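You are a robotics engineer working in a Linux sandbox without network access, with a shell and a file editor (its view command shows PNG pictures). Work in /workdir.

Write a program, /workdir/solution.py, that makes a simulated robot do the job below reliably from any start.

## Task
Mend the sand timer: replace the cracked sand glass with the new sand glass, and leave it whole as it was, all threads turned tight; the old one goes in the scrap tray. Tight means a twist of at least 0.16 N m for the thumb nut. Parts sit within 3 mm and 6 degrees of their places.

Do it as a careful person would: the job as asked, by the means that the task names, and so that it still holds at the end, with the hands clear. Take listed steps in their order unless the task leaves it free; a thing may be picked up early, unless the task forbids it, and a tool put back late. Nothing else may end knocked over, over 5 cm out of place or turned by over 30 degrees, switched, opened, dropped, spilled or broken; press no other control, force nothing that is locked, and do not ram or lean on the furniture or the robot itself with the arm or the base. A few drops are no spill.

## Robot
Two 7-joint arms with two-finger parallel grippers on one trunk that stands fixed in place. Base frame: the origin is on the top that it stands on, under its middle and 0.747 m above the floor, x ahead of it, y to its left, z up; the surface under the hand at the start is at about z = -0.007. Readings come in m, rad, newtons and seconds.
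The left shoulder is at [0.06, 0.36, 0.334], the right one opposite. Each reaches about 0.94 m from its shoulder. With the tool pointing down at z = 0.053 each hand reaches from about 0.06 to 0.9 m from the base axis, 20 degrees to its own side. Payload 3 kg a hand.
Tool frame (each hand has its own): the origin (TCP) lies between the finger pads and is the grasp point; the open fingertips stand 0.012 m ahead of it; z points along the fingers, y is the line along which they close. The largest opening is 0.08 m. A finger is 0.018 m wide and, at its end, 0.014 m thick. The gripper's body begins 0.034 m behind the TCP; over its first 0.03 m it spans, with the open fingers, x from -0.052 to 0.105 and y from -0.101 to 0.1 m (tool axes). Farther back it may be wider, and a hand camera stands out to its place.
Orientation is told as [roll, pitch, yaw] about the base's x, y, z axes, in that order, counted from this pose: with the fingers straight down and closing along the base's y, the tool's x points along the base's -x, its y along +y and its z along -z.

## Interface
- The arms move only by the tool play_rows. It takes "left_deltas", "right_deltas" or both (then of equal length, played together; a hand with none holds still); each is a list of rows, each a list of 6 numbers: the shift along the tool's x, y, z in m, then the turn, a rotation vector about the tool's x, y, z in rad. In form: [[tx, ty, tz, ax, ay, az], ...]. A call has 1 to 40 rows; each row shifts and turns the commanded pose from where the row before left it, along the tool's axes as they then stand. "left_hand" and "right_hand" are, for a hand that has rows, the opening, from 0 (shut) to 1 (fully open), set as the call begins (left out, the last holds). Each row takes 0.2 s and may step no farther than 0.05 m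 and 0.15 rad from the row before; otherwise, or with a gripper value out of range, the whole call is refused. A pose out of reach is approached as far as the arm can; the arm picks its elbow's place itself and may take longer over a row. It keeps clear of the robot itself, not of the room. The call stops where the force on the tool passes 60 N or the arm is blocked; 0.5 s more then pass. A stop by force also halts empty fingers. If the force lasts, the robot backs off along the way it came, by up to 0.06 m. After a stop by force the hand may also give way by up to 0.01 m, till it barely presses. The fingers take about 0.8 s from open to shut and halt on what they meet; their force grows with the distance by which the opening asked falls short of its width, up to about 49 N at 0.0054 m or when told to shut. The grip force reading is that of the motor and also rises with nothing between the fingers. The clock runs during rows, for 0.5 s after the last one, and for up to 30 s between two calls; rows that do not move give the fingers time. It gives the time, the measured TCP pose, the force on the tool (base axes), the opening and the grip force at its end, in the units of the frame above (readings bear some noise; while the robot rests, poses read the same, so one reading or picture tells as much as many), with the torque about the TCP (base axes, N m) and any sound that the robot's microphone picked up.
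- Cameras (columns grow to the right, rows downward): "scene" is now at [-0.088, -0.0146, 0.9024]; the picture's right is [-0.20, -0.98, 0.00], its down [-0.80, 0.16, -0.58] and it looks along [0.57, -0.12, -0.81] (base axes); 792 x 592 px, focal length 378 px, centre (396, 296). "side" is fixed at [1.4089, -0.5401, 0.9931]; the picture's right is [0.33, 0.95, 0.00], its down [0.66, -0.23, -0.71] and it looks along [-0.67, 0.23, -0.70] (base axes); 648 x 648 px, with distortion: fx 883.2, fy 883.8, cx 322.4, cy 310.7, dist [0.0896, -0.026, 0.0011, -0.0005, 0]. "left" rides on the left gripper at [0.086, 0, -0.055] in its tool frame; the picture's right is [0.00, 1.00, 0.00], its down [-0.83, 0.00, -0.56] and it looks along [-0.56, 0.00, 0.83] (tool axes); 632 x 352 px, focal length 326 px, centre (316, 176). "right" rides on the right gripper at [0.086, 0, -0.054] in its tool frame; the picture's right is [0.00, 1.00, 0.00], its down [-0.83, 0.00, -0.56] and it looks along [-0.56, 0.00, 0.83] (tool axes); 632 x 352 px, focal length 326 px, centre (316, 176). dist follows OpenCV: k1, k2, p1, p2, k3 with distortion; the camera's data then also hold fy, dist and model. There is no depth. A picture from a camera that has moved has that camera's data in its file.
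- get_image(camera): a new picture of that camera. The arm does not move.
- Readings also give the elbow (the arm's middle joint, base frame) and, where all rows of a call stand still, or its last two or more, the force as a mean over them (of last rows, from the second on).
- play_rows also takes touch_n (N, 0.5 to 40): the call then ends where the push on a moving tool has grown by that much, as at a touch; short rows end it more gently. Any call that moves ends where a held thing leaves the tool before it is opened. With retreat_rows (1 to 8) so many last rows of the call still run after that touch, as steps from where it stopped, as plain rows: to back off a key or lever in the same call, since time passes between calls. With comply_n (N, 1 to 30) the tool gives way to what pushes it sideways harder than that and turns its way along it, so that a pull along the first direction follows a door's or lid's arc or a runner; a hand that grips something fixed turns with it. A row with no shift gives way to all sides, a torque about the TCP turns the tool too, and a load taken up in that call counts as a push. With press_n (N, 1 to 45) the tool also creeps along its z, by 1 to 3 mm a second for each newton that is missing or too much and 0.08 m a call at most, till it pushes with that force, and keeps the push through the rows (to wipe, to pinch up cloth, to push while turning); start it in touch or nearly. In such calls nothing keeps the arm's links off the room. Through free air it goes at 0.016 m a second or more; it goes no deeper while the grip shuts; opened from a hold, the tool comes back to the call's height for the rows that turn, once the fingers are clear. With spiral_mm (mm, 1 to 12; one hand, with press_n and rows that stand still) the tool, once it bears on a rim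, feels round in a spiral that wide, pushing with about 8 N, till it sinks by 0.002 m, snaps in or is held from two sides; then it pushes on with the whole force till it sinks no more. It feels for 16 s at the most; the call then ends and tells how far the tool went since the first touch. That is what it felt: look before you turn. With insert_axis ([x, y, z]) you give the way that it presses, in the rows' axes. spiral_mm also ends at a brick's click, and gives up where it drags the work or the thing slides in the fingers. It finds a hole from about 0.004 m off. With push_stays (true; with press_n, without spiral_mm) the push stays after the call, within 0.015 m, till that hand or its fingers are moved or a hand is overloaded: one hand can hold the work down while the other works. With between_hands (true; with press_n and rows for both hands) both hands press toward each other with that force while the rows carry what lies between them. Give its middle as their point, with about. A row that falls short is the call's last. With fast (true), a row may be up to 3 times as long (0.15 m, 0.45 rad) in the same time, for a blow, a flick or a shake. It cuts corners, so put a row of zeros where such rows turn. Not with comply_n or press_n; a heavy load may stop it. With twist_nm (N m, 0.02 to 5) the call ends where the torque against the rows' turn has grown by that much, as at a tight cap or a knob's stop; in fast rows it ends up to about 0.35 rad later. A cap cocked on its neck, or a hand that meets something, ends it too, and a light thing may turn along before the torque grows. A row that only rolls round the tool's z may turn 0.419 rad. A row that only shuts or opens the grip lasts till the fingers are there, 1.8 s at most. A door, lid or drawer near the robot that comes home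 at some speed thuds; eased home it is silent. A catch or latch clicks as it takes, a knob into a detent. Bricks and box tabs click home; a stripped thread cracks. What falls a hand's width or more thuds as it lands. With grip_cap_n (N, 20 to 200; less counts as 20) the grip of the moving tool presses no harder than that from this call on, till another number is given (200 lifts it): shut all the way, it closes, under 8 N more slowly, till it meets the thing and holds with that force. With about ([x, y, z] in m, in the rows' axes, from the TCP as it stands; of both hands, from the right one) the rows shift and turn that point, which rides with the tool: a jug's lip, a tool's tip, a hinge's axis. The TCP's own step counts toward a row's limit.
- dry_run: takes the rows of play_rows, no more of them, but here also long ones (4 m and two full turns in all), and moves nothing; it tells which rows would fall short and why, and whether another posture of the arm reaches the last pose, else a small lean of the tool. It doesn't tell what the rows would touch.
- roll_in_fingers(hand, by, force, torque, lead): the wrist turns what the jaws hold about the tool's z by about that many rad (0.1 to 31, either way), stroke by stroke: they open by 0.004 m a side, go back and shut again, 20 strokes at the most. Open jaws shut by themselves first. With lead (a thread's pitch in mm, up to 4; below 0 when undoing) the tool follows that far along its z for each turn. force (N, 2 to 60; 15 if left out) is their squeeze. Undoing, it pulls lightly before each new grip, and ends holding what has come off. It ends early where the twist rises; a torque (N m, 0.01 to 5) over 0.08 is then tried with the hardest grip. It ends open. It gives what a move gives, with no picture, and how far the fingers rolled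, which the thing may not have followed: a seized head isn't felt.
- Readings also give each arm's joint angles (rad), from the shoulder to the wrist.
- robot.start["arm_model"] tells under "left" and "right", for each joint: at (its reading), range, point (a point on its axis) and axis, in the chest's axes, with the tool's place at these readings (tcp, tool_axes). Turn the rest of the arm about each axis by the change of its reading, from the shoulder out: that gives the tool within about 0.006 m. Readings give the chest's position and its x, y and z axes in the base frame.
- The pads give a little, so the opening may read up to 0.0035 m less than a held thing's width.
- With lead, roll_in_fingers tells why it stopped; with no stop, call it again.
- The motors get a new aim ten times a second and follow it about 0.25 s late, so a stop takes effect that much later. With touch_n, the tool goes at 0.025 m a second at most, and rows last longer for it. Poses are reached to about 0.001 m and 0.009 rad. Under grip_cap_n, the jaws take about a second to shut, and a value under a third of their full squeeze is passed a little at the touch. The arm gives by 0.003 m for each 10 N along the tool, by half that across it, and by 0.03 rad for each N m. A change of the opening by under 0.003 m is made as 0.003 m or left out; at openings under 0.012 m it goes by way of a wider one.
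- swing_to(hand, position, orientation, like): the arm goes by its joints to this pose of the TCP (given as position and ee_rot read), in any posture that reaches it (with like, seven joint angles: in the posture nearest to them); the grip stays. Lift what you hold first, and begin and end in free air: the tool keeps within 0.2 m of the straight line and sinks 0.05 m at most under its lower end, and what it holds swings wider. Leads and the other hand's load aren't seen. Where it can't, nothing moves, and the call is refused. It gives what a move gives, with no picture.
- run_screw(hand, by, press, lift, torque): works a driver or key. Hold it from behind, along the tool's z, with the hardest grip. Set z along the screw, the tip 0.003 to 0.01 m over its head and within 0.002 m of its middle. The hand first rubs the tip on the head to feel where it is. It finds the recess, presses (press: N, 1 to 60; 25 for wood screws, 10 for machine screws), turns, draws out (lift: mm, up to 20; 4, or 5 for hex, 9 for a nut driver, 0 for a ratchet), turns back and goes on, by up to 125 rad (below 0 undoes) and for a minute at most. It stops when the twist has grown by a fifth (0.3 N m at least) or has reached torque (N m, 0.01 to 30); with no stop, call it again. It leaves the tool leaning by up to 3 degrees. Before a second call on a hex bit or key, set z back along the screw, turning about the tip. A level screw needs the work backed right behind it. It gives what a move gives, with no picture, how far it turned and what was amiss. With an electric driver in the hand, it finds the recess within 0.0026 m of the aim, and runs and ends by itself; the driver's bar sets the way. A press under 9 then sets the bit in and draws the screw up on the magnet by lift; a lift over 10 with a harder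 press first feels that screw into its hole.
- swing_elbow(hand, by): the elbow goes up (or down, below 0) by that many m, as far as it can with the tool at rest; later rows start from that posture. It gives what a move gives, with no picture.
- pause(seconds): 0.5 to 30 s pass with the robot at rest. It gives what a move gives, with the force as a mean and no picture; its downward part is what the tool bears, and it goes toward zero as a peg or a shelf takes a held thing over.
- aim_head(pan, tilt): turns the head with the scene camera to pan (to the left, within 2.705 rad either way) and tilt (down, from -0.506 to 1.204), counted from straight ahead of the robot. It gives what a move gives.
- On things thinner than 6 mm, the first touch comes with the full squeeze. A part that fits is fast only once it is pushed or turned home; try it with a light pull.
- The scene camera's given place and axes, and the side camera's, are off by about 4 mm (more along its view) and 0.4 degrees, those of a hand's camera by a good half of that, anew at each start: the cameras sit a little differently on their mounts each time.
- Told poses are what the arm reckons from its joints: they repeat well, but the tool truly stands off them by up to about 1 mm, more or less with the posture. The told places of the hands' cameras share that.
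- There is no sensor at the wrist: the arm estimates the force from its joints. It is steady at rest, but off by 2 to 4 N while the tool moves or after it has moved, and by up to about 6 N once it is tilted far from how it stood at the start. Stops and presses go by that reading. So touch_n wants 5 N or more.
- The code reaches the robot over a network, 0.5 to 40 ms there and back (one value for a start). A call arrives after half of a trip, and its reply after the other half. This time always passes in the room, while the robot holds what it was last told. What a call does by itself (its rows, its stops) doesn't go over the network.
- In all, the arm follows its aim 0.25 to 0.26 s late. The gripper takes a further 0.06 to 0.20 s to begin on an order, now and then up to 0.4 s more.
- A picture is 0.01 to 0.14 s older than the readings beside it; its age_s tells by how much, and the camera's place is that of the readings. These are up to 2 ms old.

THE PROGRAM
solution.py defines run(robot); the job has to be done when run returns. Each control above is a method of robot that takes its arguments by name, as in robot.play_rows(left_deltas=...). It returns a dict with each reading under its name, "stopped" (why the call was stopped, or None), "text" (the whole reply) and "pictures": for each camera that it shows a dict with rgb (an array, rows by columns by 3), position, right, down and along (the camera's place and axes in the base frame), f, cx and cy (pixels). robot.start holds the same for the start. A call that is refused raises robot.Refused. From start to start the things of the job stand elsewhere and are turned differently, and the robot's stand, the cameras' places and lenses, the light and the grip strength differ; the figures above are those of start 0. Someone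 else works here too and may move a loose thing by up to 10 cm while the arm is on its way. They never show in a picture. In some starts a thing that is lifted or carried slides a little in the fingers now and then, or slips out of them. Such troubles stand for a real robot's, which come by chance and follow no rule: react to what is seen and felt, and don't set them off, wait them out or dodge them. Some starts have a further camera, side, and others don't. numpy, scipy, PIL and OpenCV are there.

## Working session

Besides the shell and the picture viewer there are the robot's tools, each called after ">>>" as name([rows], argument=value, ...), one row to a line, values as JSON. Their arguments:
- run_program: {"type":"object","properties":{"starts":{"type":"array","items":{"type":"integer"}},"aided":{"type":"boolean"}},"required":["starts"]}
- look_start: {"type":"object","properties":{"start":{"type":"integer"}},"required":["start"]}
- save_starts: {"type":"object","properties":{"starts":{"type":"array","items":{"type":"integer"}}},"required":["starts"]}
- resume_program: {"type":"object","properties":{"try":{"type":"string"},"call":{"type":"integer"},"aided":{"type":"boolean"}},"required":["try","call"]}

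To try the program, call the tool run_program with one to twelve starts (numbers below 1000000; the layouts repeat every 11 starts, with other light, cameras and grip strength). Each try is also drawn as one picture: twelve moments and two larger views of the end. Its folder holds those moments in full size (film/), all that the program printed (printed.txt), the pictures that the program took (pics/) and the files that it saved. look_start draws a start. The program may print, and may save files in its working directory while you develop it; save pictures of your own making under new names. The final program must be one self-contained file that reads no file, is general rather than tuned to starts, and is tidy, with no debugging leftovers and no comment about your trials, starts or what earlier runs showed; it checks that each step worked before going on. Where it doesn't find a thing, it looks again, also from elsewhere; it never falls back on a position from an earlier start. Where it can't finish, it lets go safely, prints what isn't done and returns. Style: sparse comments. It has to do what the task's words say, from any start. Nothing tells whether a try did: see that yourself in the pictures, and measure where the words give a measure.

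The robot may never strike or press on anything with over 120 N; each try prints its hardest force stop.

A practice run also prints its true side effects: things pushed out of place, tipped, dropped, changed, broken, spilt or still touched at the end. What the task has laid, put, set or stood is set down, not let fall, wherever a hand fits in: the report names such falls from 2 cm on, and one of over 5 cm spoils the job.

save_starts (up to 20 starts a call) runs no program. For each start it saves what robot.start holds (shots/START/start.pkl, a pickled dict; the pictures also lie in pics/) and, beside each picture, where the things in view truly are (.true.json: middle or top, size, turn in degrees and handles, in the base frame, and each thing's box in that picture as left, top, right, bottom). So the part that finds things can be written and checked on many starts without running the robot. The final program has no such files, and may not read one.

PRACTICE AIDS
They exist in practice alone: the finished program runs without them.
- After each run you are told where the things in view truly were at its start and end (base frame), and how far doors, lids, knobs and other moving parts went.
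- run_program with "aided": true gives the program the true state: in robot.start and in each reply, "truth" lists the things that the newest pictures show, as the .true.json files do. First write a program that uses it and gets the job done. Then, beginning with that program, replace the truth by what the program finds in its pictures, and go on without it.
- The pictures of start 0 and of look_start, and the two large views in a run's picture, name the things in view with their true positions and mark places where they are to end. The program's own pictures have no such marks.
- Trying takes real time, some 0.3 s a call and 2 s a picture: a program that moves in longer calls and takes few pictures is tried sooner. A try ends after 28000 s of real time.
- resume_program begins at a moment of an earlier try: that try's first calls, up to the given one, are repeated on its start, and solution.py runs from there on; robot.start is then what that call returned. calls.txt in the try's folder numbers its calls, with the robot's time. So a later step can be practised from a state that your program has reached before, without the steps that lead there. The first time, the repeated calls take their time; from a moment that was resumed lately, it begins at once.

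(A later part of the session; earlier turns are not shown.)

```bash
cd /workdir && cat src/f_job.py
```

```text
# ---------------------------------------------------------------- the job

PITCH, THREAD, STROKE, TIGHT = 0.001, 0.0061, 2 * Arm.TWIST, 0.16
ANY_HEADING, SIDES = np.arange(24) * TURN / 24, np.arange(3) * TURN / 3
LEANING, MARGINS = turn_y(-0.95), (0.028, 0.018, 0.01)
Hold = namedtuple("Hold", "cost hand width opening held")


class Job:
    def __init__(self, robot):
        self.robot, self.readings = robot, dict(robot.start)
        self.arms = [Arm(robot, self.readings, side) for side in ("left", "right")]
        self.frame = Thing("timer", FRAME, 0.058, 0.183, 0.36, TURN / 3, PLATE_Z + 0.0247, 0.0258, 0.003)
        self.tray = Thing("scrap tray", TRAY, 0.1, 0.03, 0.5, math.pi)
        self.board = Thing("spares board", BOARD, 0.16, 0.014, 0.4, math.pi)
        self.nuts = [Thing(f"{which} thumb nut", NUT, 0.012, NUT_H, 0.45, 0, 0.0165, 0.023, 0.003)
                     for which in ("first", "second", "third")]
        self.plate = Thing("top plate", PLATE, 0.058, PLATE_H, 0.45, TURN / 3, 0.0237, 0.0258, 0.008)
        self.cup = Thing("cup", CUP, 0.025, CUP_H, 0.45, 0, 0.014, 0.0484, 0.0043)
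        self.old = Thing("cracked glass", GLASS, 0.024, GLASS_H, 0.28, 0, 0.118, 0.03, 0.007)
        self.new = Thing("new glass", GLASS + SAND, 0.024, GLASS_H, 0.35, 0, 0.118, 0.03, 0.007)
        for nut, post in zip(self.nuts, POSTS):
            nut.belongs(post + UP * NUT_Z, (0, 90, 180), [NUT_Z])
            nut.girths += [(0.005, nut.width, 180), (0.015, nut.width, 180)]
        self.plate.belongs(UP * PLATE_Z, (0, 17, 160, 180), [PLATE_Z, STUD_Z])
        self.cup.belongs(UP * CUP_Z, (0, 25, 90), [CUP_Z, SEAT_Z])
        self.cup.girths += [(0.003, self.cup.width, 180)]
        for glass in (self.old, self.new):
            glass.belongs(UP * SEAT_Z, (0, 15, 70, 90), [SEAT_Z])
            glass.girths += [(0.087, 0.046, 180), (0.029, 0.046, 180)]
        self.things = [self.frame, self.tray, self.board, self.plate, self.cup, self.old, self.new] + self.nuts
        self.fitted = {part: 0.0 for part in [self.old, self.cup, self.plate] + self.nuts}
        self.twists, self.missed, self.scrapped = {}, [], False
        self.bench = self.arm = self.home = None

    # -------- what stands where

    def where(self, thing):
        if thing in self.fitted:
            return self.frame.pose @ upright(thing.seat + UP * self.fitted[thing])
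        return thing.pose

    def model(self, thing, rough=False):
        """The solids by which a thing is known; the timer's loose-fitting parts only serve for a rough search."""
        if thing is not self.frame:
            return thing.solids
        solids = list(FRAME)
        for part, rise in self.fitted.items():
            if part in self.nuts:
                solids += moved(NUT, part.seat + UP * rise)
            elif part is self.plate and rough:
                solids += moved(DISC, part.seat)
            elif part in (self.plate, self.cup):
                solids += blind(moved(part.solids, part.seat))
        return solids

    def obstacles(self, but=None):
        left_out = [but, *self.fitted] + [arm.load for arm in self.arms]
        return [t.pose.apply(t.hull) for t in self.things if t.pose is not None and t not in left_out]

    def clearance(self, pose, but=None, arm=None, pad=0.015):
        return self.bench.clearance((arm or self.arm).underside(pose), self.obstacles(but), pad)

    def raised(self, pose, arm=None):
        """A pose lifted clear of whatever stands under the arm."""
        rise = np.clip(0.01 - self.clearance(pose, arm=arm), 0, max(self.bench.z + 0.45 - pose.p[2], 0))
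        return Pose(pose.p + UP * rise, pose.R)

    def head_view(self, pan=None):
        if pan is not None:
            self.readings.update(self.robot.aim_head(pan=pan, tilt=0.95))
        return View(self.robot.get_image(camera="scene")["pictures"]["scene"])

    def survey(self):
        for arm in self.arms:
            self.retire(arm)
        whole = self.model(self.frame, True)
        middle = np.array([0.5, 0.0, 0.0])
        for pan in (None, 0.0, -0.5, 0.5):
            view = self.head_view(pan)
            score, pose = search(view, whole, middle, 0.6, yaws(TURN / 3, 0.5), keep=6)[0]
            if score > self.frame.sure:
                self.frame.pose, self.bench = pose, Bench(view, pose.p)
                self.tray.pose, self.new.pose = (self.spot_from_afar(view, thing) for thing in (self.tray, self.new))
                if self.tray.pose and self.new.pose:
                    score, pose = search(view, BOARD, self.new.pose.p, 0.12, yaws(math.pi, 0.06))[0]
                    self.board.pose = pose if score > self.board.sure else None
                    self.bench.map_out([self.frame, self.tray], self.new, self.board)
                    return
        raise Trouble("the timer, the tray and the new glass aren't all to be seen")

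    def spot_from_afar(self, view, thing):
        found = search(view, self.model(thing, True), np.array([0.5, 0, self.bench.z]), 0.6, thing.turns, keep=10)
        found = [(score, pose) for score, pose in found if score > 0.9 * thing.sure]
        if thing is self.tray:
            rim = TRAY[0].profile
            found = [(score + 0.5 * self.bench.shows(self.bench.top, pose.apply(rim * [1.4, 1.3, 0.5])).mean()
                      - 0.5 * self.bench.shows(self.bench.top, pose.apply(rim * [0.6, 0.6, 0.5])).mean(), pose)
                     for score, pose in found]
        if thing is not self.frame:
            found = [(score, pose) for score, pose in found if np.linalg.norm(pose.p - self.frame.pose.p) > 0.05]
        return max(found, key=FIRST)[1] if found else None

    def look(self):
        view = self.arm.look()
        if self.arm.load:
            for s in self.arm.load.solids:
                view.cover((view.hand @ self.arm.held).apply(
                    s.at + np.concatenate([ring(r + 0.002, z) for r, z in s.profile])))
        return view

    def recognise(self, view, thing, radius):
        """Move a thing to where a picture shows it, if that is within radius of its last place."""
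        pose, solids = thing.pose, self.model(thing, radius > 0.02)
        if radius > 0.02:
            rises = (-0.008, 0.0, 0.008) if radius > 0.1 else (0.0,)
            pose = search(view, solids, pose.p, radius, [pose.R @ R for R in thing.turns], rises, 6)[0][1]
        score, pose = search(view, solids, pose.p, 0.008, [pose.R @ R for R in yaws(thing.period, 0.05)], keep=3)[0]
        if score < thing.sure:
            return False
        yaw = thing.pose.yaw + wrap(pose.yaw - thing.pose.yaw, thing.period or TURN)
        pose = upright(np.r_[pose.p[:2], thing.pose.p[2]], yaw)
        thing.pose = refine([view], solids, pose, [0.003, 0.003, 0, 0, 0, 0.05 * bool(thing.period)])[0]
        return True

    def overlooking(self, p, twist, height=0.34):
        """High over a place, leaning so that the camera looks nearly straight down; the elbow stays in front."""
        arm = self.arm
        outward = 0.07 * math.cos(twist - arm.sign * math.pi / 4)
        reach = np.clip(arm.reach(p) + outward, 0.32 + 0.48 * height, 0.73) - outward
        return arm.twisted(arm.around(reach, arm.bearing(p), self.bench.z + height), twist).nudged([0, 0, 0, 0, 0.35, 0])

    def seek(self, thing):
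        """Look for a thing from high up and from several sides, then with the head."""
        for twist in np.array([0.8, 2.3, -0.8]) * self.arm.sign:
            self.travel(self.overlooking(thing.pose.p, twist))
            if self.recognise(self.look(), thing, 0.14):
                return
        if thing.rests:
            raise thing.doubt("isn't where it was")
        self.retire(self.arm)
        pose = self.spot_from_afar(self.head_view(), thing)
        if pose is None:
            raise Trouble(f"the {thing.name} isn't to be seen")
        thing.pose = upright(np.r_[pose.p[:2], thing.pose.p[2]], pose.yaw)

    def sight(self, thing, station, radius=0.008):
        """Go to station(), a pose near the thing, until the thing is seen from there where it is thought to be."""
        for _ in range(5):
            self.travel(station())
            view, before = self.look(), thing.pose
            if not self.recognise(view, thing, radius):
                if not self.recognise(view, thing, 0.04):
                    self.seek(thing)
            elif np.linalg.norm(thing.pose.p - before.p) < 0.005 + radius / 8:
                return view
        raise thing.doubt("can't be made out")

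    def pinpoint(self, thing, station):
        """Come to station() by way of a view at right angles, since a camera is sure only across its view."""
        arm, solids = self.arm, self.model(thing)
        for _ in range(3):
            first = self.sight(thing, lambda: self.raised(station().nudged([0, 0, 0, 0, 0, arm.aside(station())])))
            self.travel(station())
            views, pose = [first, self.look()], thing.pose
            if thing is not self.frame:
                shifts = np.outer(np.arange(-14, 15) * 0.001, unit(first.camera.p - pose.apply(UP * thing.height / 2)))
                pose = Pose(pose.p + shifts[views[1].scan(solids, pose, shifts, 2.5).argmax()], pose.R)
            pose = refine(views, solids, pose, [0.003, 0.003, 0.001, 0, 0, 0.05 * bool(thing.period)])[0]
            if min(view.score(solids, pose) for view in views) > 0.8 * thing.sure:
                level = abs(pose.p[2] - thing.pose.p[2]) < 0.002
                thing.pose = Pose(np.r_[pose.p[:2], thing.pose.p[2]], pose.R) if level else pose
                return views
            self.seek(thing)
        raise thing.doubt("can't be made out")

    # -------- getting about

    @staticmethod
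    def outside(arm, pose):
        """The same lean with the wrist at half reach and high up, where it is free to bend and straighten."""
        reach = 0.58 + arm.reach(pose.p) - arm.reach(pose.apply(UP * 0.2))
        above = arm.twisted(arm.around(reach, arm.bearing(pose.p), 0.33), arm.twist(pose))
        return Pose(above.p, above.R @ turn_z(-pose.yaw) @ pose.R)

    def retire(self, arm):
        goal = arm.twisted(arm.around(0.52, 0.5 * arm.sign, 0.42), arm.sign * math.pi / 4)
        if np.linalg.norm(arm.aim.p - goal.p) < 0.01:
            return
        if arm.aim.tilt > 0.5:
            self.travel(self.outside(arm, arm.aim), arm)
        if self.arm:
            self.travel(goal, arm)
        else:
            arm.move(goal, 0.045, 0.02)

    def travel(self, goal, arm=None):
        """Go to a pose, no higher than it takes to clear everything on the way."""
        arm = arm or self.arm
        start = arm.aim
        if np.linalg.norm((goal.p - start.p)[:2]) > 0.015 or abs(arm.twist(goal) - arm.twist(start)) > 0.1:
            way = np.array([self.raised(pose, arm).p for pose in arm.path(start, goal, 30)])
            spans = np.linalg.norm(way[:, None, :2] - way[:, :2], axis=2)
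            heights = (way[:, 2] - 0.8 * np.maximum(spans - 0.03, 0)).max(1)
            arm.rise_to(heights[0])
            arm.square_elbow()
            arm.glide(Pose(np.r_[goal.p[:2], heights[-1]], goal.R), 0.035, heights)
            arm.square_elbow()
        arm.move(goal, 0.03, 0.002)

    def margin(self, pose, but):
        """How much room the hand has all round at a pose; below zero, how deep it would go into something."""
        for pad in MARGINS + (0.003,):
            clearance = self.clearance(pose, but, pad=pad)
            if clearance > 0.004:
                return pad
        return 0.1 * clearance - 0.02

    def roomiest(self, p, headings, but, others=()):
        """The hand's pose at p with the most room and the least twist; the other headings serve if none has room."""
        def merit(heading):
            twist = self.arm.twist(upright(p, heading))
            return (self.margin(upright(p, heading), but) - 0.002 * abs(twist - self.arm.sign * 0.4)
                    + 0.02 * (heading in headings) - (abs(twist) > Arm.TWIST + 0.05))

        return upright(p, max([*headings, *others], key=merit))

    def use(self, *places):
        """Work with the arm that reaches these places best."""
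        def strain(arm):
            reaches = np.array([arm.reach(p) for p in places])
            return np.abs(reaches - 0.5).max() + (reaches.max() > 0.77) - 0.12 * (arm is self.arm)

        best, idle = sorted(self.arms, key=strain)
        self.retire(idle)
        self.switch_to(best)

    def switch_to(self, arm):
        if arm is not self.arm:
            for each in self.arms:
                self.retire(each)
            self.arm = arm
        if not arm.calibrated:
            self.calibrate()

    def calibrate(self):
        """Find how the hand's camera really sits, from three sides of the timer and a touch on it."""
        arm, frame = self.arm, self.frame
        solids = self.model(frame)
        for _ in range(3):
            self.seek(frame)
            self.travel(arm.twisted(frame.pose.apply(UP * 0.245), TURN / 3))
            views = [self.look()]
            for _ in range(2):
                arm.roll(-TURN / 3)
                views.append(self.look())
            turns = [frame.pose.R @ turn_z(a) for a in (-0.06, 0, 0.06)]
            found = [search(v, solids, frame.pose.p, 0.018, turns, np.arange(-5, 6) * 0.003)[0] for v in views]
            if min(score for score, _ in found) > frame.sure:
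                break
        else:
            raise Trouble("the timer can't be made out")
        terms = np.concatenate([np.c_[np.eye(3), -v.camera.R] for v in views] + [np.c_[np.zeros((3, 3)), np.eye(3) / 10]])
        x = np.linalg.lstsq(terms, np.concatenate([pose.p for _, pose in found] + [np.zeros(3)]), rcond=None)[0]
        arm.mount = upright(x[3:])
        for view in views:
            view.camera = view.camera @ arm.mount
        pose, rest = refine(views, solids, Pose(x[:3], found[0][1].R), [0.003] * 3 + [0, 0, 0.05], [0.002] * 3 + [0.005] * 3)
        table = frame.pose.p[2] if any(a.calibrated for a in self.arms) else self.feel_table(pose)
        arm.mount = arm.mount @ rest @ upright(UP @ views[0].camera.R * (table - pose.p[2]))
        frame.pose = upright(np.r_[pose.p[:2], table], pose.yaw)
        arm.calibrated = True

    def feel_table(self, timer):
        arm, knob = self.arm, PLATE_Z + PLATE_H + Arm.TIP
        arm.jaws(0.0)
        arm.move(Pose(timer.apply(UP * (knob + 0.014)), arm.pose.R), 0.02, 0.002)
        if arm.lower(upright(timer.apply(UP * (knob - 0.016)))) < 0.001:
            raise Trouble("the timer's knob isn't felt where it is seen")
        table = arm.pose.p[2] - knob
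        arm.rise_to(table + knob + 0.04)
        self.bench.z = table
        for thing, height in ((self.tray, 0), (self.board, 0), (self.new, 0.008)):
            if thing.pose:
                thing.pose.p[2] = table + height
        return table

    # -------- taking and setting down

    def headings(self, part):
        """Parts in the timer are held between two posts; so is the plate, from a side that lets it go back as it was."""
        if part not in self.fitted and part is not self.plate:
            return ANY_HEADING
        return self.where(part).yaw + SIDES[np.abs(wrap(self.arm.twist(self.frame.pose) + SIDES)) < Arm.TWIST]

    def grasp(self, part):
        arm = self.arm
        arm.jaws(0.0)
        if abs(arm.read("opening") - part.width + 0.001) > 0.004:
            arm.jaws(part.opening)
            return False
        part.pose = self.where(part)
        held = arm.pose.inverse() @ part.pose
        arm.load, arm.held = part, upright(held.p * [1, 0, 1], held.yaw)
        return True

    def take(self, part):
        arm = self.arm
        if part in self.nuts and part in self.fitted:
            return self.unscrew(part)
        landmark = self.frame if part in self.fitted else part

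        def station():
            hand = self.roomiest(self.where(part).apply(UP * part.grip), self.headings(part), landmark,
                                 ANY_HEADING if part is self.plate else ())
            if landmark is part and self.margin(hand, part) < 0:
                raise part.doubt("stands too close to something")
            return hand.nudged([0, 0, 0.06, 0, 0, 0])

        arm.jaws(max(part.opening, 0.035))
        self.pinpoint(landmark, station)
        hand = upright(self.where(part).apply(UP * part.grip), arm.aim.yaw)
        arm.move(hand.nudged([0, 0, 0.02, 0, 0, 0]), 0.02, 0.0007)
        if arm.lower(hand) > 0.002 or not self.grasp(part):
            raise part.doubt("can't be gripped")
        self.fitted.pop(part, None)
        arm.shift(UP * 0.024, 8)
        arm.shift(UP * 0.02, 2)

    def gauge(self):
        """Measure how the load sits in the fingers; it may have slid down in them."""
        arm, part = self.arm, self.arm.load
        view = arm.look()
        view.camera = view.hand.inverse() @ view.camera
        shifts = np.array([(x, 0, z) for x in np.arange(-12, 13) for z in np.arange(-28, 9)]) * 5e-4
        scores = view.scan(part.solids, arm.held, shifts, 2.0) - np.abs(shifts) @ [25, 0, 6]
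        pose = Pose(arm.held.p + shifts[scores.argmax()], arm.held.R)
        pose = refine([view], part.solids, pose, [3e-4, 2e-4, 0.002, 0.01, 0.01, 0.05 * bool(part.period)])[0]
        if view.score(part.solids, pose) > part.sure:
            arm.held = pose

    def set_down(self, goal, leeway):
        """Lower the load onto a pose and let go; if it is held up on the way, lift it again and say so."""
        arm = self.arm
        hand = goal @ arm.held.inverse()
        top = max(arm.pose.p[2], hand.p[2] + leeway + 0.004)
        arm.move(Pose(np.r_[hand.p[:2], top], hand.R), 0.02, 0.001)
        arm.move(hand.nudged([0, 0, leeway + 0.004, 0, 0, 0]), 0.015, 0.0004)
        if arm.lower(hand.nudged([0, 0, -0.004, 0, 0, 0])) > 0.0065:
            self.gauge()
        if (arm.pose @ arm.held).p[2] - goal.p[2] > 0.003:
            arm.rise_to(top, 0.01)
            return False
        self.let_go()
        return True

    def offset(self, view, part, pose, rises=(0.0,)):
        """How far from a pose a part between the open fingers is seen, in the hand's axes."""
        play = (part.opening - part.width) / 2 + 0.0015
        shifts = np.array([(x, y, z) for x in np.arange(-5, 6) * 5e-4 for y in np.arange(-play, play, 5e-4) for z in rises])
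        return shifts[view.scan(part.solids, pose, shifts @ view.hand.R.T, 2.0).argmax()]

    def let_go(self):
        """Open the fingers and draw them off. A part may cling to a pad: a dip wipes it off, a new grip centres it."""
        arm, part, lift = self.arm, self.arm.load, 0.012
        part.pose, away = arm.pose @ arm.held, arm.aim.R[:, 2]
        for attempt in range(5):
            arm.load = None
            arm.jaws(part.opening)
            arm.shift(-away * 0.001)
            arm.shift(away * (lift + 0.001), 3)
            _, aside, rise = self.offset(arm.look(), part, part.pose, (0.0, lift))
            if not rise and (abs(aside) < 0.0012 or attempt > 0):
                return
            arm.shift(-away * lift, 4)
            arm.jaws(part.width - 0.001)
            arm.load = part
        raise Trouble(f"the {part.name} clings to the fingers")

    def free_place(self, part, hulls, stances=(), lying=False):
        """The best bare place for a part, turned as the hand is to be; stances are further hand poses that need room."""
        arm, bench, radius, timer = self.arm, self.bench, part.radius, self.frame
        hulls = hulls + [timer.pose.p + ring(timer.radius + 0.015, timer.height)]
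        places = bench.cells[::2, ::2].reshape(-1, 3) * FLAT + UP * bench.z
        gap = np.min([apart(places, hull) for hull in hulls], axis=0) - radius
        room = bench.room[::2, ::2].ravel() - radius
        reach = np.linalg.norm(places[:, :2] - arm.shoulder, axis=1)
        distance = np.linalg.norm(places - timer.pose.p, axis=1)
        cost = (distance + 3 * np.maximum(np.abs(reach - 0.53) - 0.15, 0) + 4 * np.maximum(0.06 + 0.04 * lying - room, 0)
                + 3 * np.maximum(0.04 + 0.02 * lying - gap, 0) + 6 * np.maximum(0.15 + radius / 2 - distance, 0))
        usable = np.flatnonzero((gap > 0.015) & (room > 0.015) & (reach > 0.29) & (reach < 0.76) & (places[:, 0] > 0.2))
        twists = sorted(np.linspace(-2.2, 2.2, 15), key=lambda twist: abs(twist - 0.4 * arm.sign))
        ends = patch([-part.height / 2, part.height / 2], [0], 0) * lying

        def fits(points):
            return min(bench.room[bench.index(points)].min(), *(apart(points, hull).min() for hull in hulls)) > 0.02

        def clear(hand, pad):
            return bench.clearance(np.r_[arm.body(hand), arm.fingertips(hand, part.opening + 0.006)], hulls, pad) > 0.01

        for _, k, pad in sorted((cost[k] - 12 * pad, k, pad) for k in usable for pad in MARGINS):
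            for twist in twists:
                spot = arm.twisted(places[k], twist)
                hands = [spot @ stance for stance in stances]
                if (all(map(arm.at_ease, hands)) and fits(spot.apply(ends)) and all(clear(hand, pad) for hand in hands)
                        and (lying or clear(spot @ upright(UP * part.grip), pad)) and all(map(arm.reaches, hands))):
                    return spot
        return None

    def put(self, part, place, heading):
        arm = self.arm
        goal = upright(place, heading + arm.held.yaw)
        self.travel((goal @ arm.held.inverse()).nudged([0, 0, 0.045, 0, 0, 0]))
        self.gauge()
        if not self.set_down(goal, 0.004):
            self.bench.room[np.linalg.norm(self.bench.cells - place, axis=2) < 0.03] = 0
            raise part.doubt("doesn't come down flat")
        part.pose = upright(np.r_[part.pose.p[:2], place[2]], part.pose.yaw)
        arm.shift(UP * 0.04, 3)

    def park(self, part):
        """Set a part aside, leaving room for the larger ones that are still to come and for the glass in the tray."""
        hulls = self.obstacles() + [self.tray.pose.apply(self.old.hull)]
        for later in (self.plate, self.cup):
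            if later in self.fitted and self.old in self.fitted and later.radius > part.radius:
                spot = self.free_place(later, hulls)
                hulls += [spot.p + ring(max(later.radius, 0.043), later.height)] if spot else []
        spot = self.free_place(part, hulls) or self.free_place(part, self.obstacles())
        if not spot:
            raise Stuck(f"there is no room for the {part.name}")
        self.put(part, spot.p, spot.yaw)

    def scrap(self, part):
        arm, tray = self.arm, self.tray
        self.sight(tray, lambda: self.raised(arm.twisted(tray.pose.p, arm.sign * 0.8) @ upright([-0.04, 0, 0.18])), 0.1)
        place = tray.pose.apply(UP * 0.004)
        self.put(part, place, self.roomiest(place + UP * part.grip, ANY_HEADING, tray).yaw)

    def fit(self, part):
        """Set the glass, the cup or the plate in its place in the timer."""
        arm, frame = self.arm, self.frame

        def station():
            p = frame.pose.apply(UP * (frame.height + 0.012 - arm.held.p[2]))
            sides = frame.pose.yaw + SIDES - arm.held.yaw * (part is self.plate)
            return self.roomiest(p, sides[:1] if part is self.plate else sides, frame, sides)

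        for _ in range(4):
            self.pinpoint(frame, station)
            hand = arm.aim
            self.gauge()
            yaw = hand.yaw + arm.held.yaw
            if part.period:
                yaw += wrap(frame.pose.yaw - yaw, part.period)
            leeway = 0.021 if part is self.plate else 0.01
            if self.set_down(upright(frame.pose.apply(part.seat), yaw), leeway):
                self.fitted[part] = 0.0
                arm.rise_to(frame.pose.p[2] + 0.23)
                return
        raise part.doubt("doesn't go into its place")
```

```bash
cd /workdir && cat src/g_nuts.py src/i_main.py
```

```text
    # -------- the nuts

    def at_nut(self, nut, twist, above=0.0):
        return self.arm.twisted(self.where(nut).apply(UP * (nut.grip + above)), twist)

    def inward(self, nut):
        return -unit(self.frame.pose.R @ (nut.seat * FLAT))

    def nut_rise(self, nut, views):
        """How high a nut stands over its seat in two crossed views."""
        pose, shifts = self.where(nut), np.outer(np.arange(-16, 17) * 2.5e-4, UP)
        pose = Pose(pose.p + shifts[sum(view.scan(NUT, pose, shifts, 2.0) for view in views).argmax()], pose.R)
        pose = refine(views, NUT, pose, [5e-4, 5e-4, 0.002, 0, 0, 0])[0]
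        if max(view.score(NUT, pose) for view in views) < 0.7 * nut.sure:
            raise nut.doubt("isn't seen on its stud")
        return self.frame.pose.local(pose.p)[2] - NUT_Z

    def reach_nut(self, nut, twist):
        arm = self.arm
        arm.jaws(nut.opening)
        views = self.pinpoint(self.frame, lambda: self.at_nut(nut, twist, 0.045))
        rise = self.nut_rise(nut, views)
        if abs(rise - self.fitted[nut]) > 0.0008:
            self.fitted[nut] = max(rise, 0.0)
        arm.move(self.at_nut(nut, twist, 0.02), 0.015, 0.001)
        if arm.lower(self.at_nut(nut, twist)) > 0.002:
            raise Trouble(f"the fingers don't go round the {nut.name}")

    def follow(self, part, views):
        """Find the timer again round the part that is between the fingers; returns how far it has swung."""
        before, axis = self.frame.pose, part.seat * FLAT
        rough, fine = (moved(self.model(self.frame, flag), -axis) for flag in (True, False))
        pivot = np.r_[self.arm.pose.p[:2], before.p[2]]
        for span in (0.7, math.pi):
            turns = [turn_z(before.yaw + a) for a in np.arange(-span, span, 0.05)]
            poses = [refine(views, rough, pose, [0.002, 0.002, 0.001, 0, 0, 0.05])[0]
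                     for view in views for _, pose in search(view, rough, pivot, 0.003, turns, keep=3)[:1]]
            score, pose = max(((np.mean([v.score(rough, pose) for v in views]), pose) for pose in poses), key=FIRST)
            if score > self.frame.sure:
                pose = refine(views, fine, Pose(np.r_[pose.p[:2], pivot[2]], pose.R), [0.001, 0.001, 0, 0, 0, 0.02])[0]
                self.frame.pose = pose @ upright(-axis)
                return wrap(pose.yaw - before.yaw)
        raise Trouble("the timer is lost from sight")

    def pinch(self, nut):
        if abs(self.arm.jaws(0.0) - nut.width) > 0.004:
            raise Trouble(f"the {nut.name} can't be gripped")

    def grip_nut(self, nut):
        """A light push down and toward the middle keeps all three feet on the table, so the timer doesn't swing."""
        arm = self.arm
        arm.move(upright(self.at_nut(nut, 0).p, arm.aim.yaw), 0.005)
        self.pinch(nut)
        arm.shift(0.0008 * self.inward(nut) - 0.0016 * UP)

    def turn_nut(self, nut, angle, **options):
        stopped = self.arm.roll(angle, UP * angle / TURN * PITCH, **options)
        if stopped:
            raise Trouble(f"the {nut.name} doesn't turn: {stopped}")
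        self.fitted[nut] = float(np.clip(self.fitted[nut] + angle / TURN * PITCH, 0, THREAD))

    def free_nut(self, nut):
        """Open the fingers till the nut stands midway between them; returns that picture."""
        arm = self.arm
        for _ in range(4):
            arm.jaws(nut.opening)
            view = self.look()
            if abs(self.offset(view, nut, upright(np.r_[arm.pose.p[:2], self.where(nut).p[2]]))[1]) < 0.0019:
                return view
            arm.jaws(nut.width - 0.001)
        raise Trouble(f"the {nut.name} clings to the fingers")

    def regrip(self, nut, twist):
        """Let a nut go and wind the wrist back; returns the timer's swing and the nut's height as they are seen."""
        arm = self.arm
        arm.shift((arm.pose.p - arm.aim.p) * FLAT)
        views = [self.free_nut(nut)]
        arm.wind(twist, UP * (self.at_nut(nut, 0).p[2] - arm.pose.p[2]))
        views.append(self.look())
        return self.follow(nut, views), self.nut_rise(nut, views)

    def unscrew(self, nut):
        """Run a nut up its stud and lift it off. Strokes are short until the timer is seen not to swing along."""
        self.reach_nut(nut, -Arm.TWIST)
        if self.fitted[nut] > THREAD - 0.0008 and self.lift_nut(nut):
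            return
        left, angle, swung = THREAD - self.fitted[nut] + 0.5 * PITCH, TURN / 12, 0.0
        for _ in range(24):
            self.grip_nut(nut)
            self.turn_nut(nut, angle)
            swing, rise = self.regrip(nut, -Arm.TWIST)
            left = max(left - (angle - swing) / TURN * PITCH, THREAD - rise - 0.0008)
            if left < 0 and self.lift_nut(nut):
                return
            angle, swung = (STROKE, swung) if abs(swing) < 0.15 else (TURN / 12, swung + abs(swing))
            if swung > 0.9:
                break
        raise Trouble(f"the {nut.name} doesn't come off")

    def lift_nut(self, nut):
        """Lift a nut a little, and on if the timer is felt and seen to stay behind."""
        arm, plate = self.arm, self.where(self.plate)
        arm.move(upright(self.at_nut(nut, 0).p, arm.aim.yaw), 0.005, 0.0007)
        if not self.grasp(nut):
            return False
        rise, idle, height = self.fitted.pop(nut), arm.read("ft_force")[2], arm.aim.p[2]
        for _ in range(2):
            arm.shift(UP * 0.006, 3)
            if idle - arm.read("ft_force")[2] > 6:
                break
        else:
            score, seen = search(self.look(), DISC, plate.p, 0.004, rises=np.arange(-2, 14) * 0.001)[0]
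            if score > 0.8 * self.plate.sure and seen.p[2] < plate.p[2] + 0.004:
                arm.shift(UP * 0.022, 4)
                return True
        arm.shift(UP * (height - 0.002 - arm.aim.p[2]), 5)
        self.fitted[nut], arm.load = rise, None
        self.regrip(nut, -Arm.TWIST)
        return False

    def start_nut(self, nut):
        """Set the held nut on its stud and give it its first turn."""
        arm, frame = self.arm, self.frame
        self.pinpoint(frame, lambda: arm.twisted(frame.pose.apply(nut.seat + UP * (0.035 + nut.grip)), Arm.TWIST))
        self.gauge()
        hand = upright(frame.pose.apply(nut.seat + UP * THREAD), arm.aim.yaw + arm.held.yaw) @ arm.held.inverse()
        arm.move(hand.nudged([0, 0, 0.007, 0, 0, 0]), 0.01, 0.0005)
        if arm.lower(hand.nudged([0, 0, -0.003, 0, 0, 0])) > 0.0055:
            raise nut.doubt("doesn't go onto its stud")
        arm.shift(0.0006 * self.inward(nut) - 0.0008 * UP)
        self.fitted[nut], arm.load = THREAD, None
        self.turn_nut(nut, -STROKE, about=arm.held.p)
        self.regrip(nut, Arm.TWIST)

    def screw_on(self, nut):
        """Run a nut down its stud to just short of its seat."""
        if nut in self.fitted and not nut.astray:
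            self.reach_nut(nut, Arm.TWIST)
        else:
            self.carry(nut, self.start_nut, self.frame)
        for count in range(14):
            flats = min(math.floor(12 * self.fitted[nut] / PITCH - 1.5), 9)
            if flats <= 0:
                return self.arm.shift(UP * 0.045, 3)
            self.grip_nut(nut)
            self.turn_nut(nut, -flats * TURN / 12)
            swing, rise = self.regrip(nut, Arm.TWIST)
            self.fitted[nut] -= swing / TURN * PITCH
            self.fitted[nut] = float(np.clip(self.fitted[nut], rise - 0.0007, rise + 0.0007))
            if swing < -0.3 and rise < PITCH:
                self.fitted[nut] = 0.0
            if count > 2 and rise > THREAD - PITCH:
                break
        self.arm.shift(UP * 0.045, 3)
        self.unscrew(nut)
        raise Trouble(f"the {nut.name} doesn't run down its thread")

    # -------- with both hands

    def turn_timer(self, yaw):
        """Lift the timer a little by its knob and set it down turned, and nearer to where it first stood."""
        arm, frame = self.arm, self.frame

        def missing():
            return wrap(yaw - frame.pose.yaw)

        def station():
            poses = [frame.pose @ upright(UP * (frame.grip + 0.047), k * TURN / 6) for k in range(6)]
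            poses = [pose for pose in poses if abs(arm.twist(pose)) < Arm.TWIST]
            return min(poses, key=lambda pose: abs(arm.twist(pose) + missing() / 2))

        for _ in range(4):
            if abs(missing()) < 0.06:
                return
            arm.jaws(frame.opening)
            self.pinpoint(frame, station)
            hand = upright(frame.pose.apply(UP * frame.grip), arm.aim.yaw)
            arm.move(hand.nudged([0, 0, 0.02, 0, 0, 0]), 0.015, 0.0007)
            if arm.lower(hand) > 0.002 or not self.grasp(frame):
                raise Trouble("the timer's knob can't be gripped")
            angle, by = missing(), (self.home.p - frame.pose.p) * FLAT
            try:
                arm.shift(UP * 0.01, 4)
                arm.roll(angle, by * (np.linalg.norm(by) < 0.04), rate=0.12)
                arm.lower(hand)
            except Dropped:
                raise Trouble("the timer slipped out of the fingers") from None
            finally:
                pose, arm.load = arm.pose @ arm.held, None
                frame.pose = upright(np.r_[pose.p[:2], frame.pose.p[2]], pose.yaw)
            arm.jaws(frame.opening)
            self.follow(self.plate, [self.look()])
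            arm.shift(UP * 0.045, 3)
        raise Trouble("the timer can't be turned")

    def beside(self, timer, nut, heading, back=0.0):
        """The helping hand's pose with its fingers on both sides of a nut; it leans away from the working hand."""
        return (upright(timer.apply(nut.seat + UP * self.fitted[nut]), heading)
                @ Pose(np.array([-0.004 - back, 0, 0.019 + back / 3]), LEANING))

    def stance(self, nut):
        """Which arm steadies the timer for a nut, at which other nut, and how the timer has to stand for that."""
        options = []
        for helper, worker in (self.arms, self.arms[::-1]):
            other = self.nuts[(self.nuts.index(nut) - helper.sign) % 3]
            slant = math.atan2(*(nut.seat - other.seat)[1::-1])
            for angle in (0.95, 0.7, 1.2, 0.45):
                heading = helper.bearing(self.frame.pose.p) - helper.sign * angle
                timer = upright(self.frame.pose.p, heading - slant)
                room = min(self.clearance(self.beside(timer, other, heading, back), self.frame, helper, 0.035)
                           for back in (0, 0.03, 0.06, 0.13))
                cost = (100 * max(0.015 - room, 0) + 10 * max(worker.reach(timer.p) - 0.65, 0)
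                        + abs(angle - 0.95) + 0.1 * (worker is not self.arm))
                options.append((cost, worker, helper, other, slant, timer))
        return min(options, key=FIRST)[1:]

    def steadied(self, nut, work, sense):
        """The timer is too light to bear a twist, so the other hand steadies it at the next nut and feels the twist there."""
        worker, helper, other, slant, timer = self.stance(nut)
        frame = self.frame
        self.switch_to(worker)
        self.turn_timer(timer.yaw)
        self.reach_nut(nut, worker.twist(upright(self.where(nut).p, frame.pose.yaw + slant + (6 - sense) * TURN / 12)))
        heading = frame.pose.yaw + slant
        ready = self.beside(frame.pose, other, heading, 0.13)
        helper.jaws(0.04)
        if helper.aim.tilt < 0.5:
            self.travel(self.outside(helper, ready), helper)
        self.travel(ready, helper)
        try:
            helper.move(self.beside(frame.pose, other, heading, 0.025), 0.02, 0.001)
            helper.move(self.beside(frame.pose, other, heading), 0.005, 0.001)
            idle, lever = np.array(helper.read("ft_force")), sense * np.cross(frame.pose.R @ (nut.seat - other.seat), UP)
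            helper.jaws(other.width + 0.003)
            work(nut, lambda: float((helper.read("ft_force") - idle) @ lever))
        finally:
            helper.jaws(0.04)
            helper.move(ready, 0.02)
        worker.shift(UP * 0.045, 3)

    def loosen(self, nut, felt):
        """Undo a nut till felt(), the twist on it, is gone."""
        arm = self.arm
        start = arm.twist(arm.aim)
        for stroke in range(8):
            self.pinch(nut)
            self.turn_nut(nut, TURN / 6, rate=0.07)
            twist = felt()
            arm.jaws(nut.opening)
            if stroke and twist < TIGHT:
                return
            arm.wind(start)
        raise Trouble(f"the {nut.name} doesn't come loose")

    def tighten(self, nut, felt):
        """Turn a nut in short strokes till felt(), the twist on it, is well over what counts as tight."""
        arm = self.arm
        start, wanted = arm.twist(arm.aim), 2 * TIGHT
        for _ in range(20):
            self.pinch(nut)
            twist = 0.0
            while twist < 2 * TIGHT and start - arm.twist(arm.aim) < TURN / 6 - 0.01:
                self.turn_nut(nut, -TURN / (36 if twist < 0.3 * TIGHT else 72))
                twist = max(twist, felt())
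            arm.jaws(nut.opening)
            if twist >= wanted:
                self.twists[nut], self.fitted[nut] = twist, 0.0
                return
            if twist > TIGHT:
                wanted = max(0.85 * wanted, 1.2 * TIGHT)
            arm.wind(start)
        raise Trouble(f"the {nut.name} doesn't get tight")

    # -------- all of it

    def back_off(self):
        arm = self.arm
        arm.ease()
        if not arm.load and arm.read("gripper_force") > 5:
            arm.jaws(arm.read("opening") + 0.007)
        arm.shift(arm.aim.R[:, 2] * np.clip(self.bench.z + 0.33 - arm.pose.p[2], 0, 0.045), 6)
        arm.square_elbow()

    def persist(self, step, *args):
        """Do a step; after a mishap, get clear and go at it again."""
        trouble = None
        for _ in range(7):
            try:
                if trouble and self.arm:
                    self.back_off()
                return step(*args)
            except Dropped:
                arm, part = self.arm, self.arm.load
                part.pose, arm.load = arm.pose @ arm.held, None
                trouble = part.doubt("slipped out of the fingers")
            except (Trouble, self.robot.Refused) as mishap:
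                trouble = mishap
            print(f"Mishap: {trouble}")
        raise Stuck(trouble)

    def carry(self, part, put, to):
        if part.astray:
            self.recover(part)
        if self.arm.load is not part:
            self.use(self.where(part).p, to.pose.p)
            self.take(part)
        put(part)

    def mend(self):
        frame = self.frame
        self.survey()
        self.persist(self.use, frame.pose.p, self.tray.pose.p)
        self.home, main = frame.pose, self.arm
        for nut in self.nuts:
            self.persist(self.steadied, nut, self.loosen, 1)
        self.persist(self.switch_to, main)
        for part in self.nuts + [self.plate, self.cup]:
            self.persist(self.carry, part, self.park, frame)
        self.persist(self.carry, self.old, self.scrap, self.tray)
        self.scrapped = True
        for part in (self.new, self.cup, self.plate):
            self.persist(self.carry, part, self.fit, frame)
        for nut in self.nuts:
            self.persist(self.screw_on, nut)
        for nut in reversed(self.nuts):
            self.persist(self.steadied, nut, self.tighten, -1)
        self.persist(self.turn_timer, self.home.yaw)

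    def unload(self):
        if self.arm:
            self.back_off()
            if self.arm.load:
                self.lay_down(self.arm.load)

    def leave(self):
        for arm in self.arms:
            self.retire(arm)

    def undone(self):
        return ([] if self.scrapped else ["the cracked glass isn't in the scrap tray"]) + [
            f"the {part.name} isn't in its place" for part in (self.new, self.cup, self.plate) if part not in self.fitted] + [
            f"the {nut.name} hasn't been tightened" for nut in self.nuts if nut not in self.twists]


def run(robot):
    job = Job(robot)
    for stage in (job.mend, lambda: job.persist(job.unload), lambda: job.persist(job.leave)):
        try:
            stage()
        except (Stuck, Trouble, robot.Refused) as trouble:
            print(f"Stopped: {trouble}")
    print("Not done: " + "; ".join(job.undone()) if job.undone() else "The sand timer is mended.")
```

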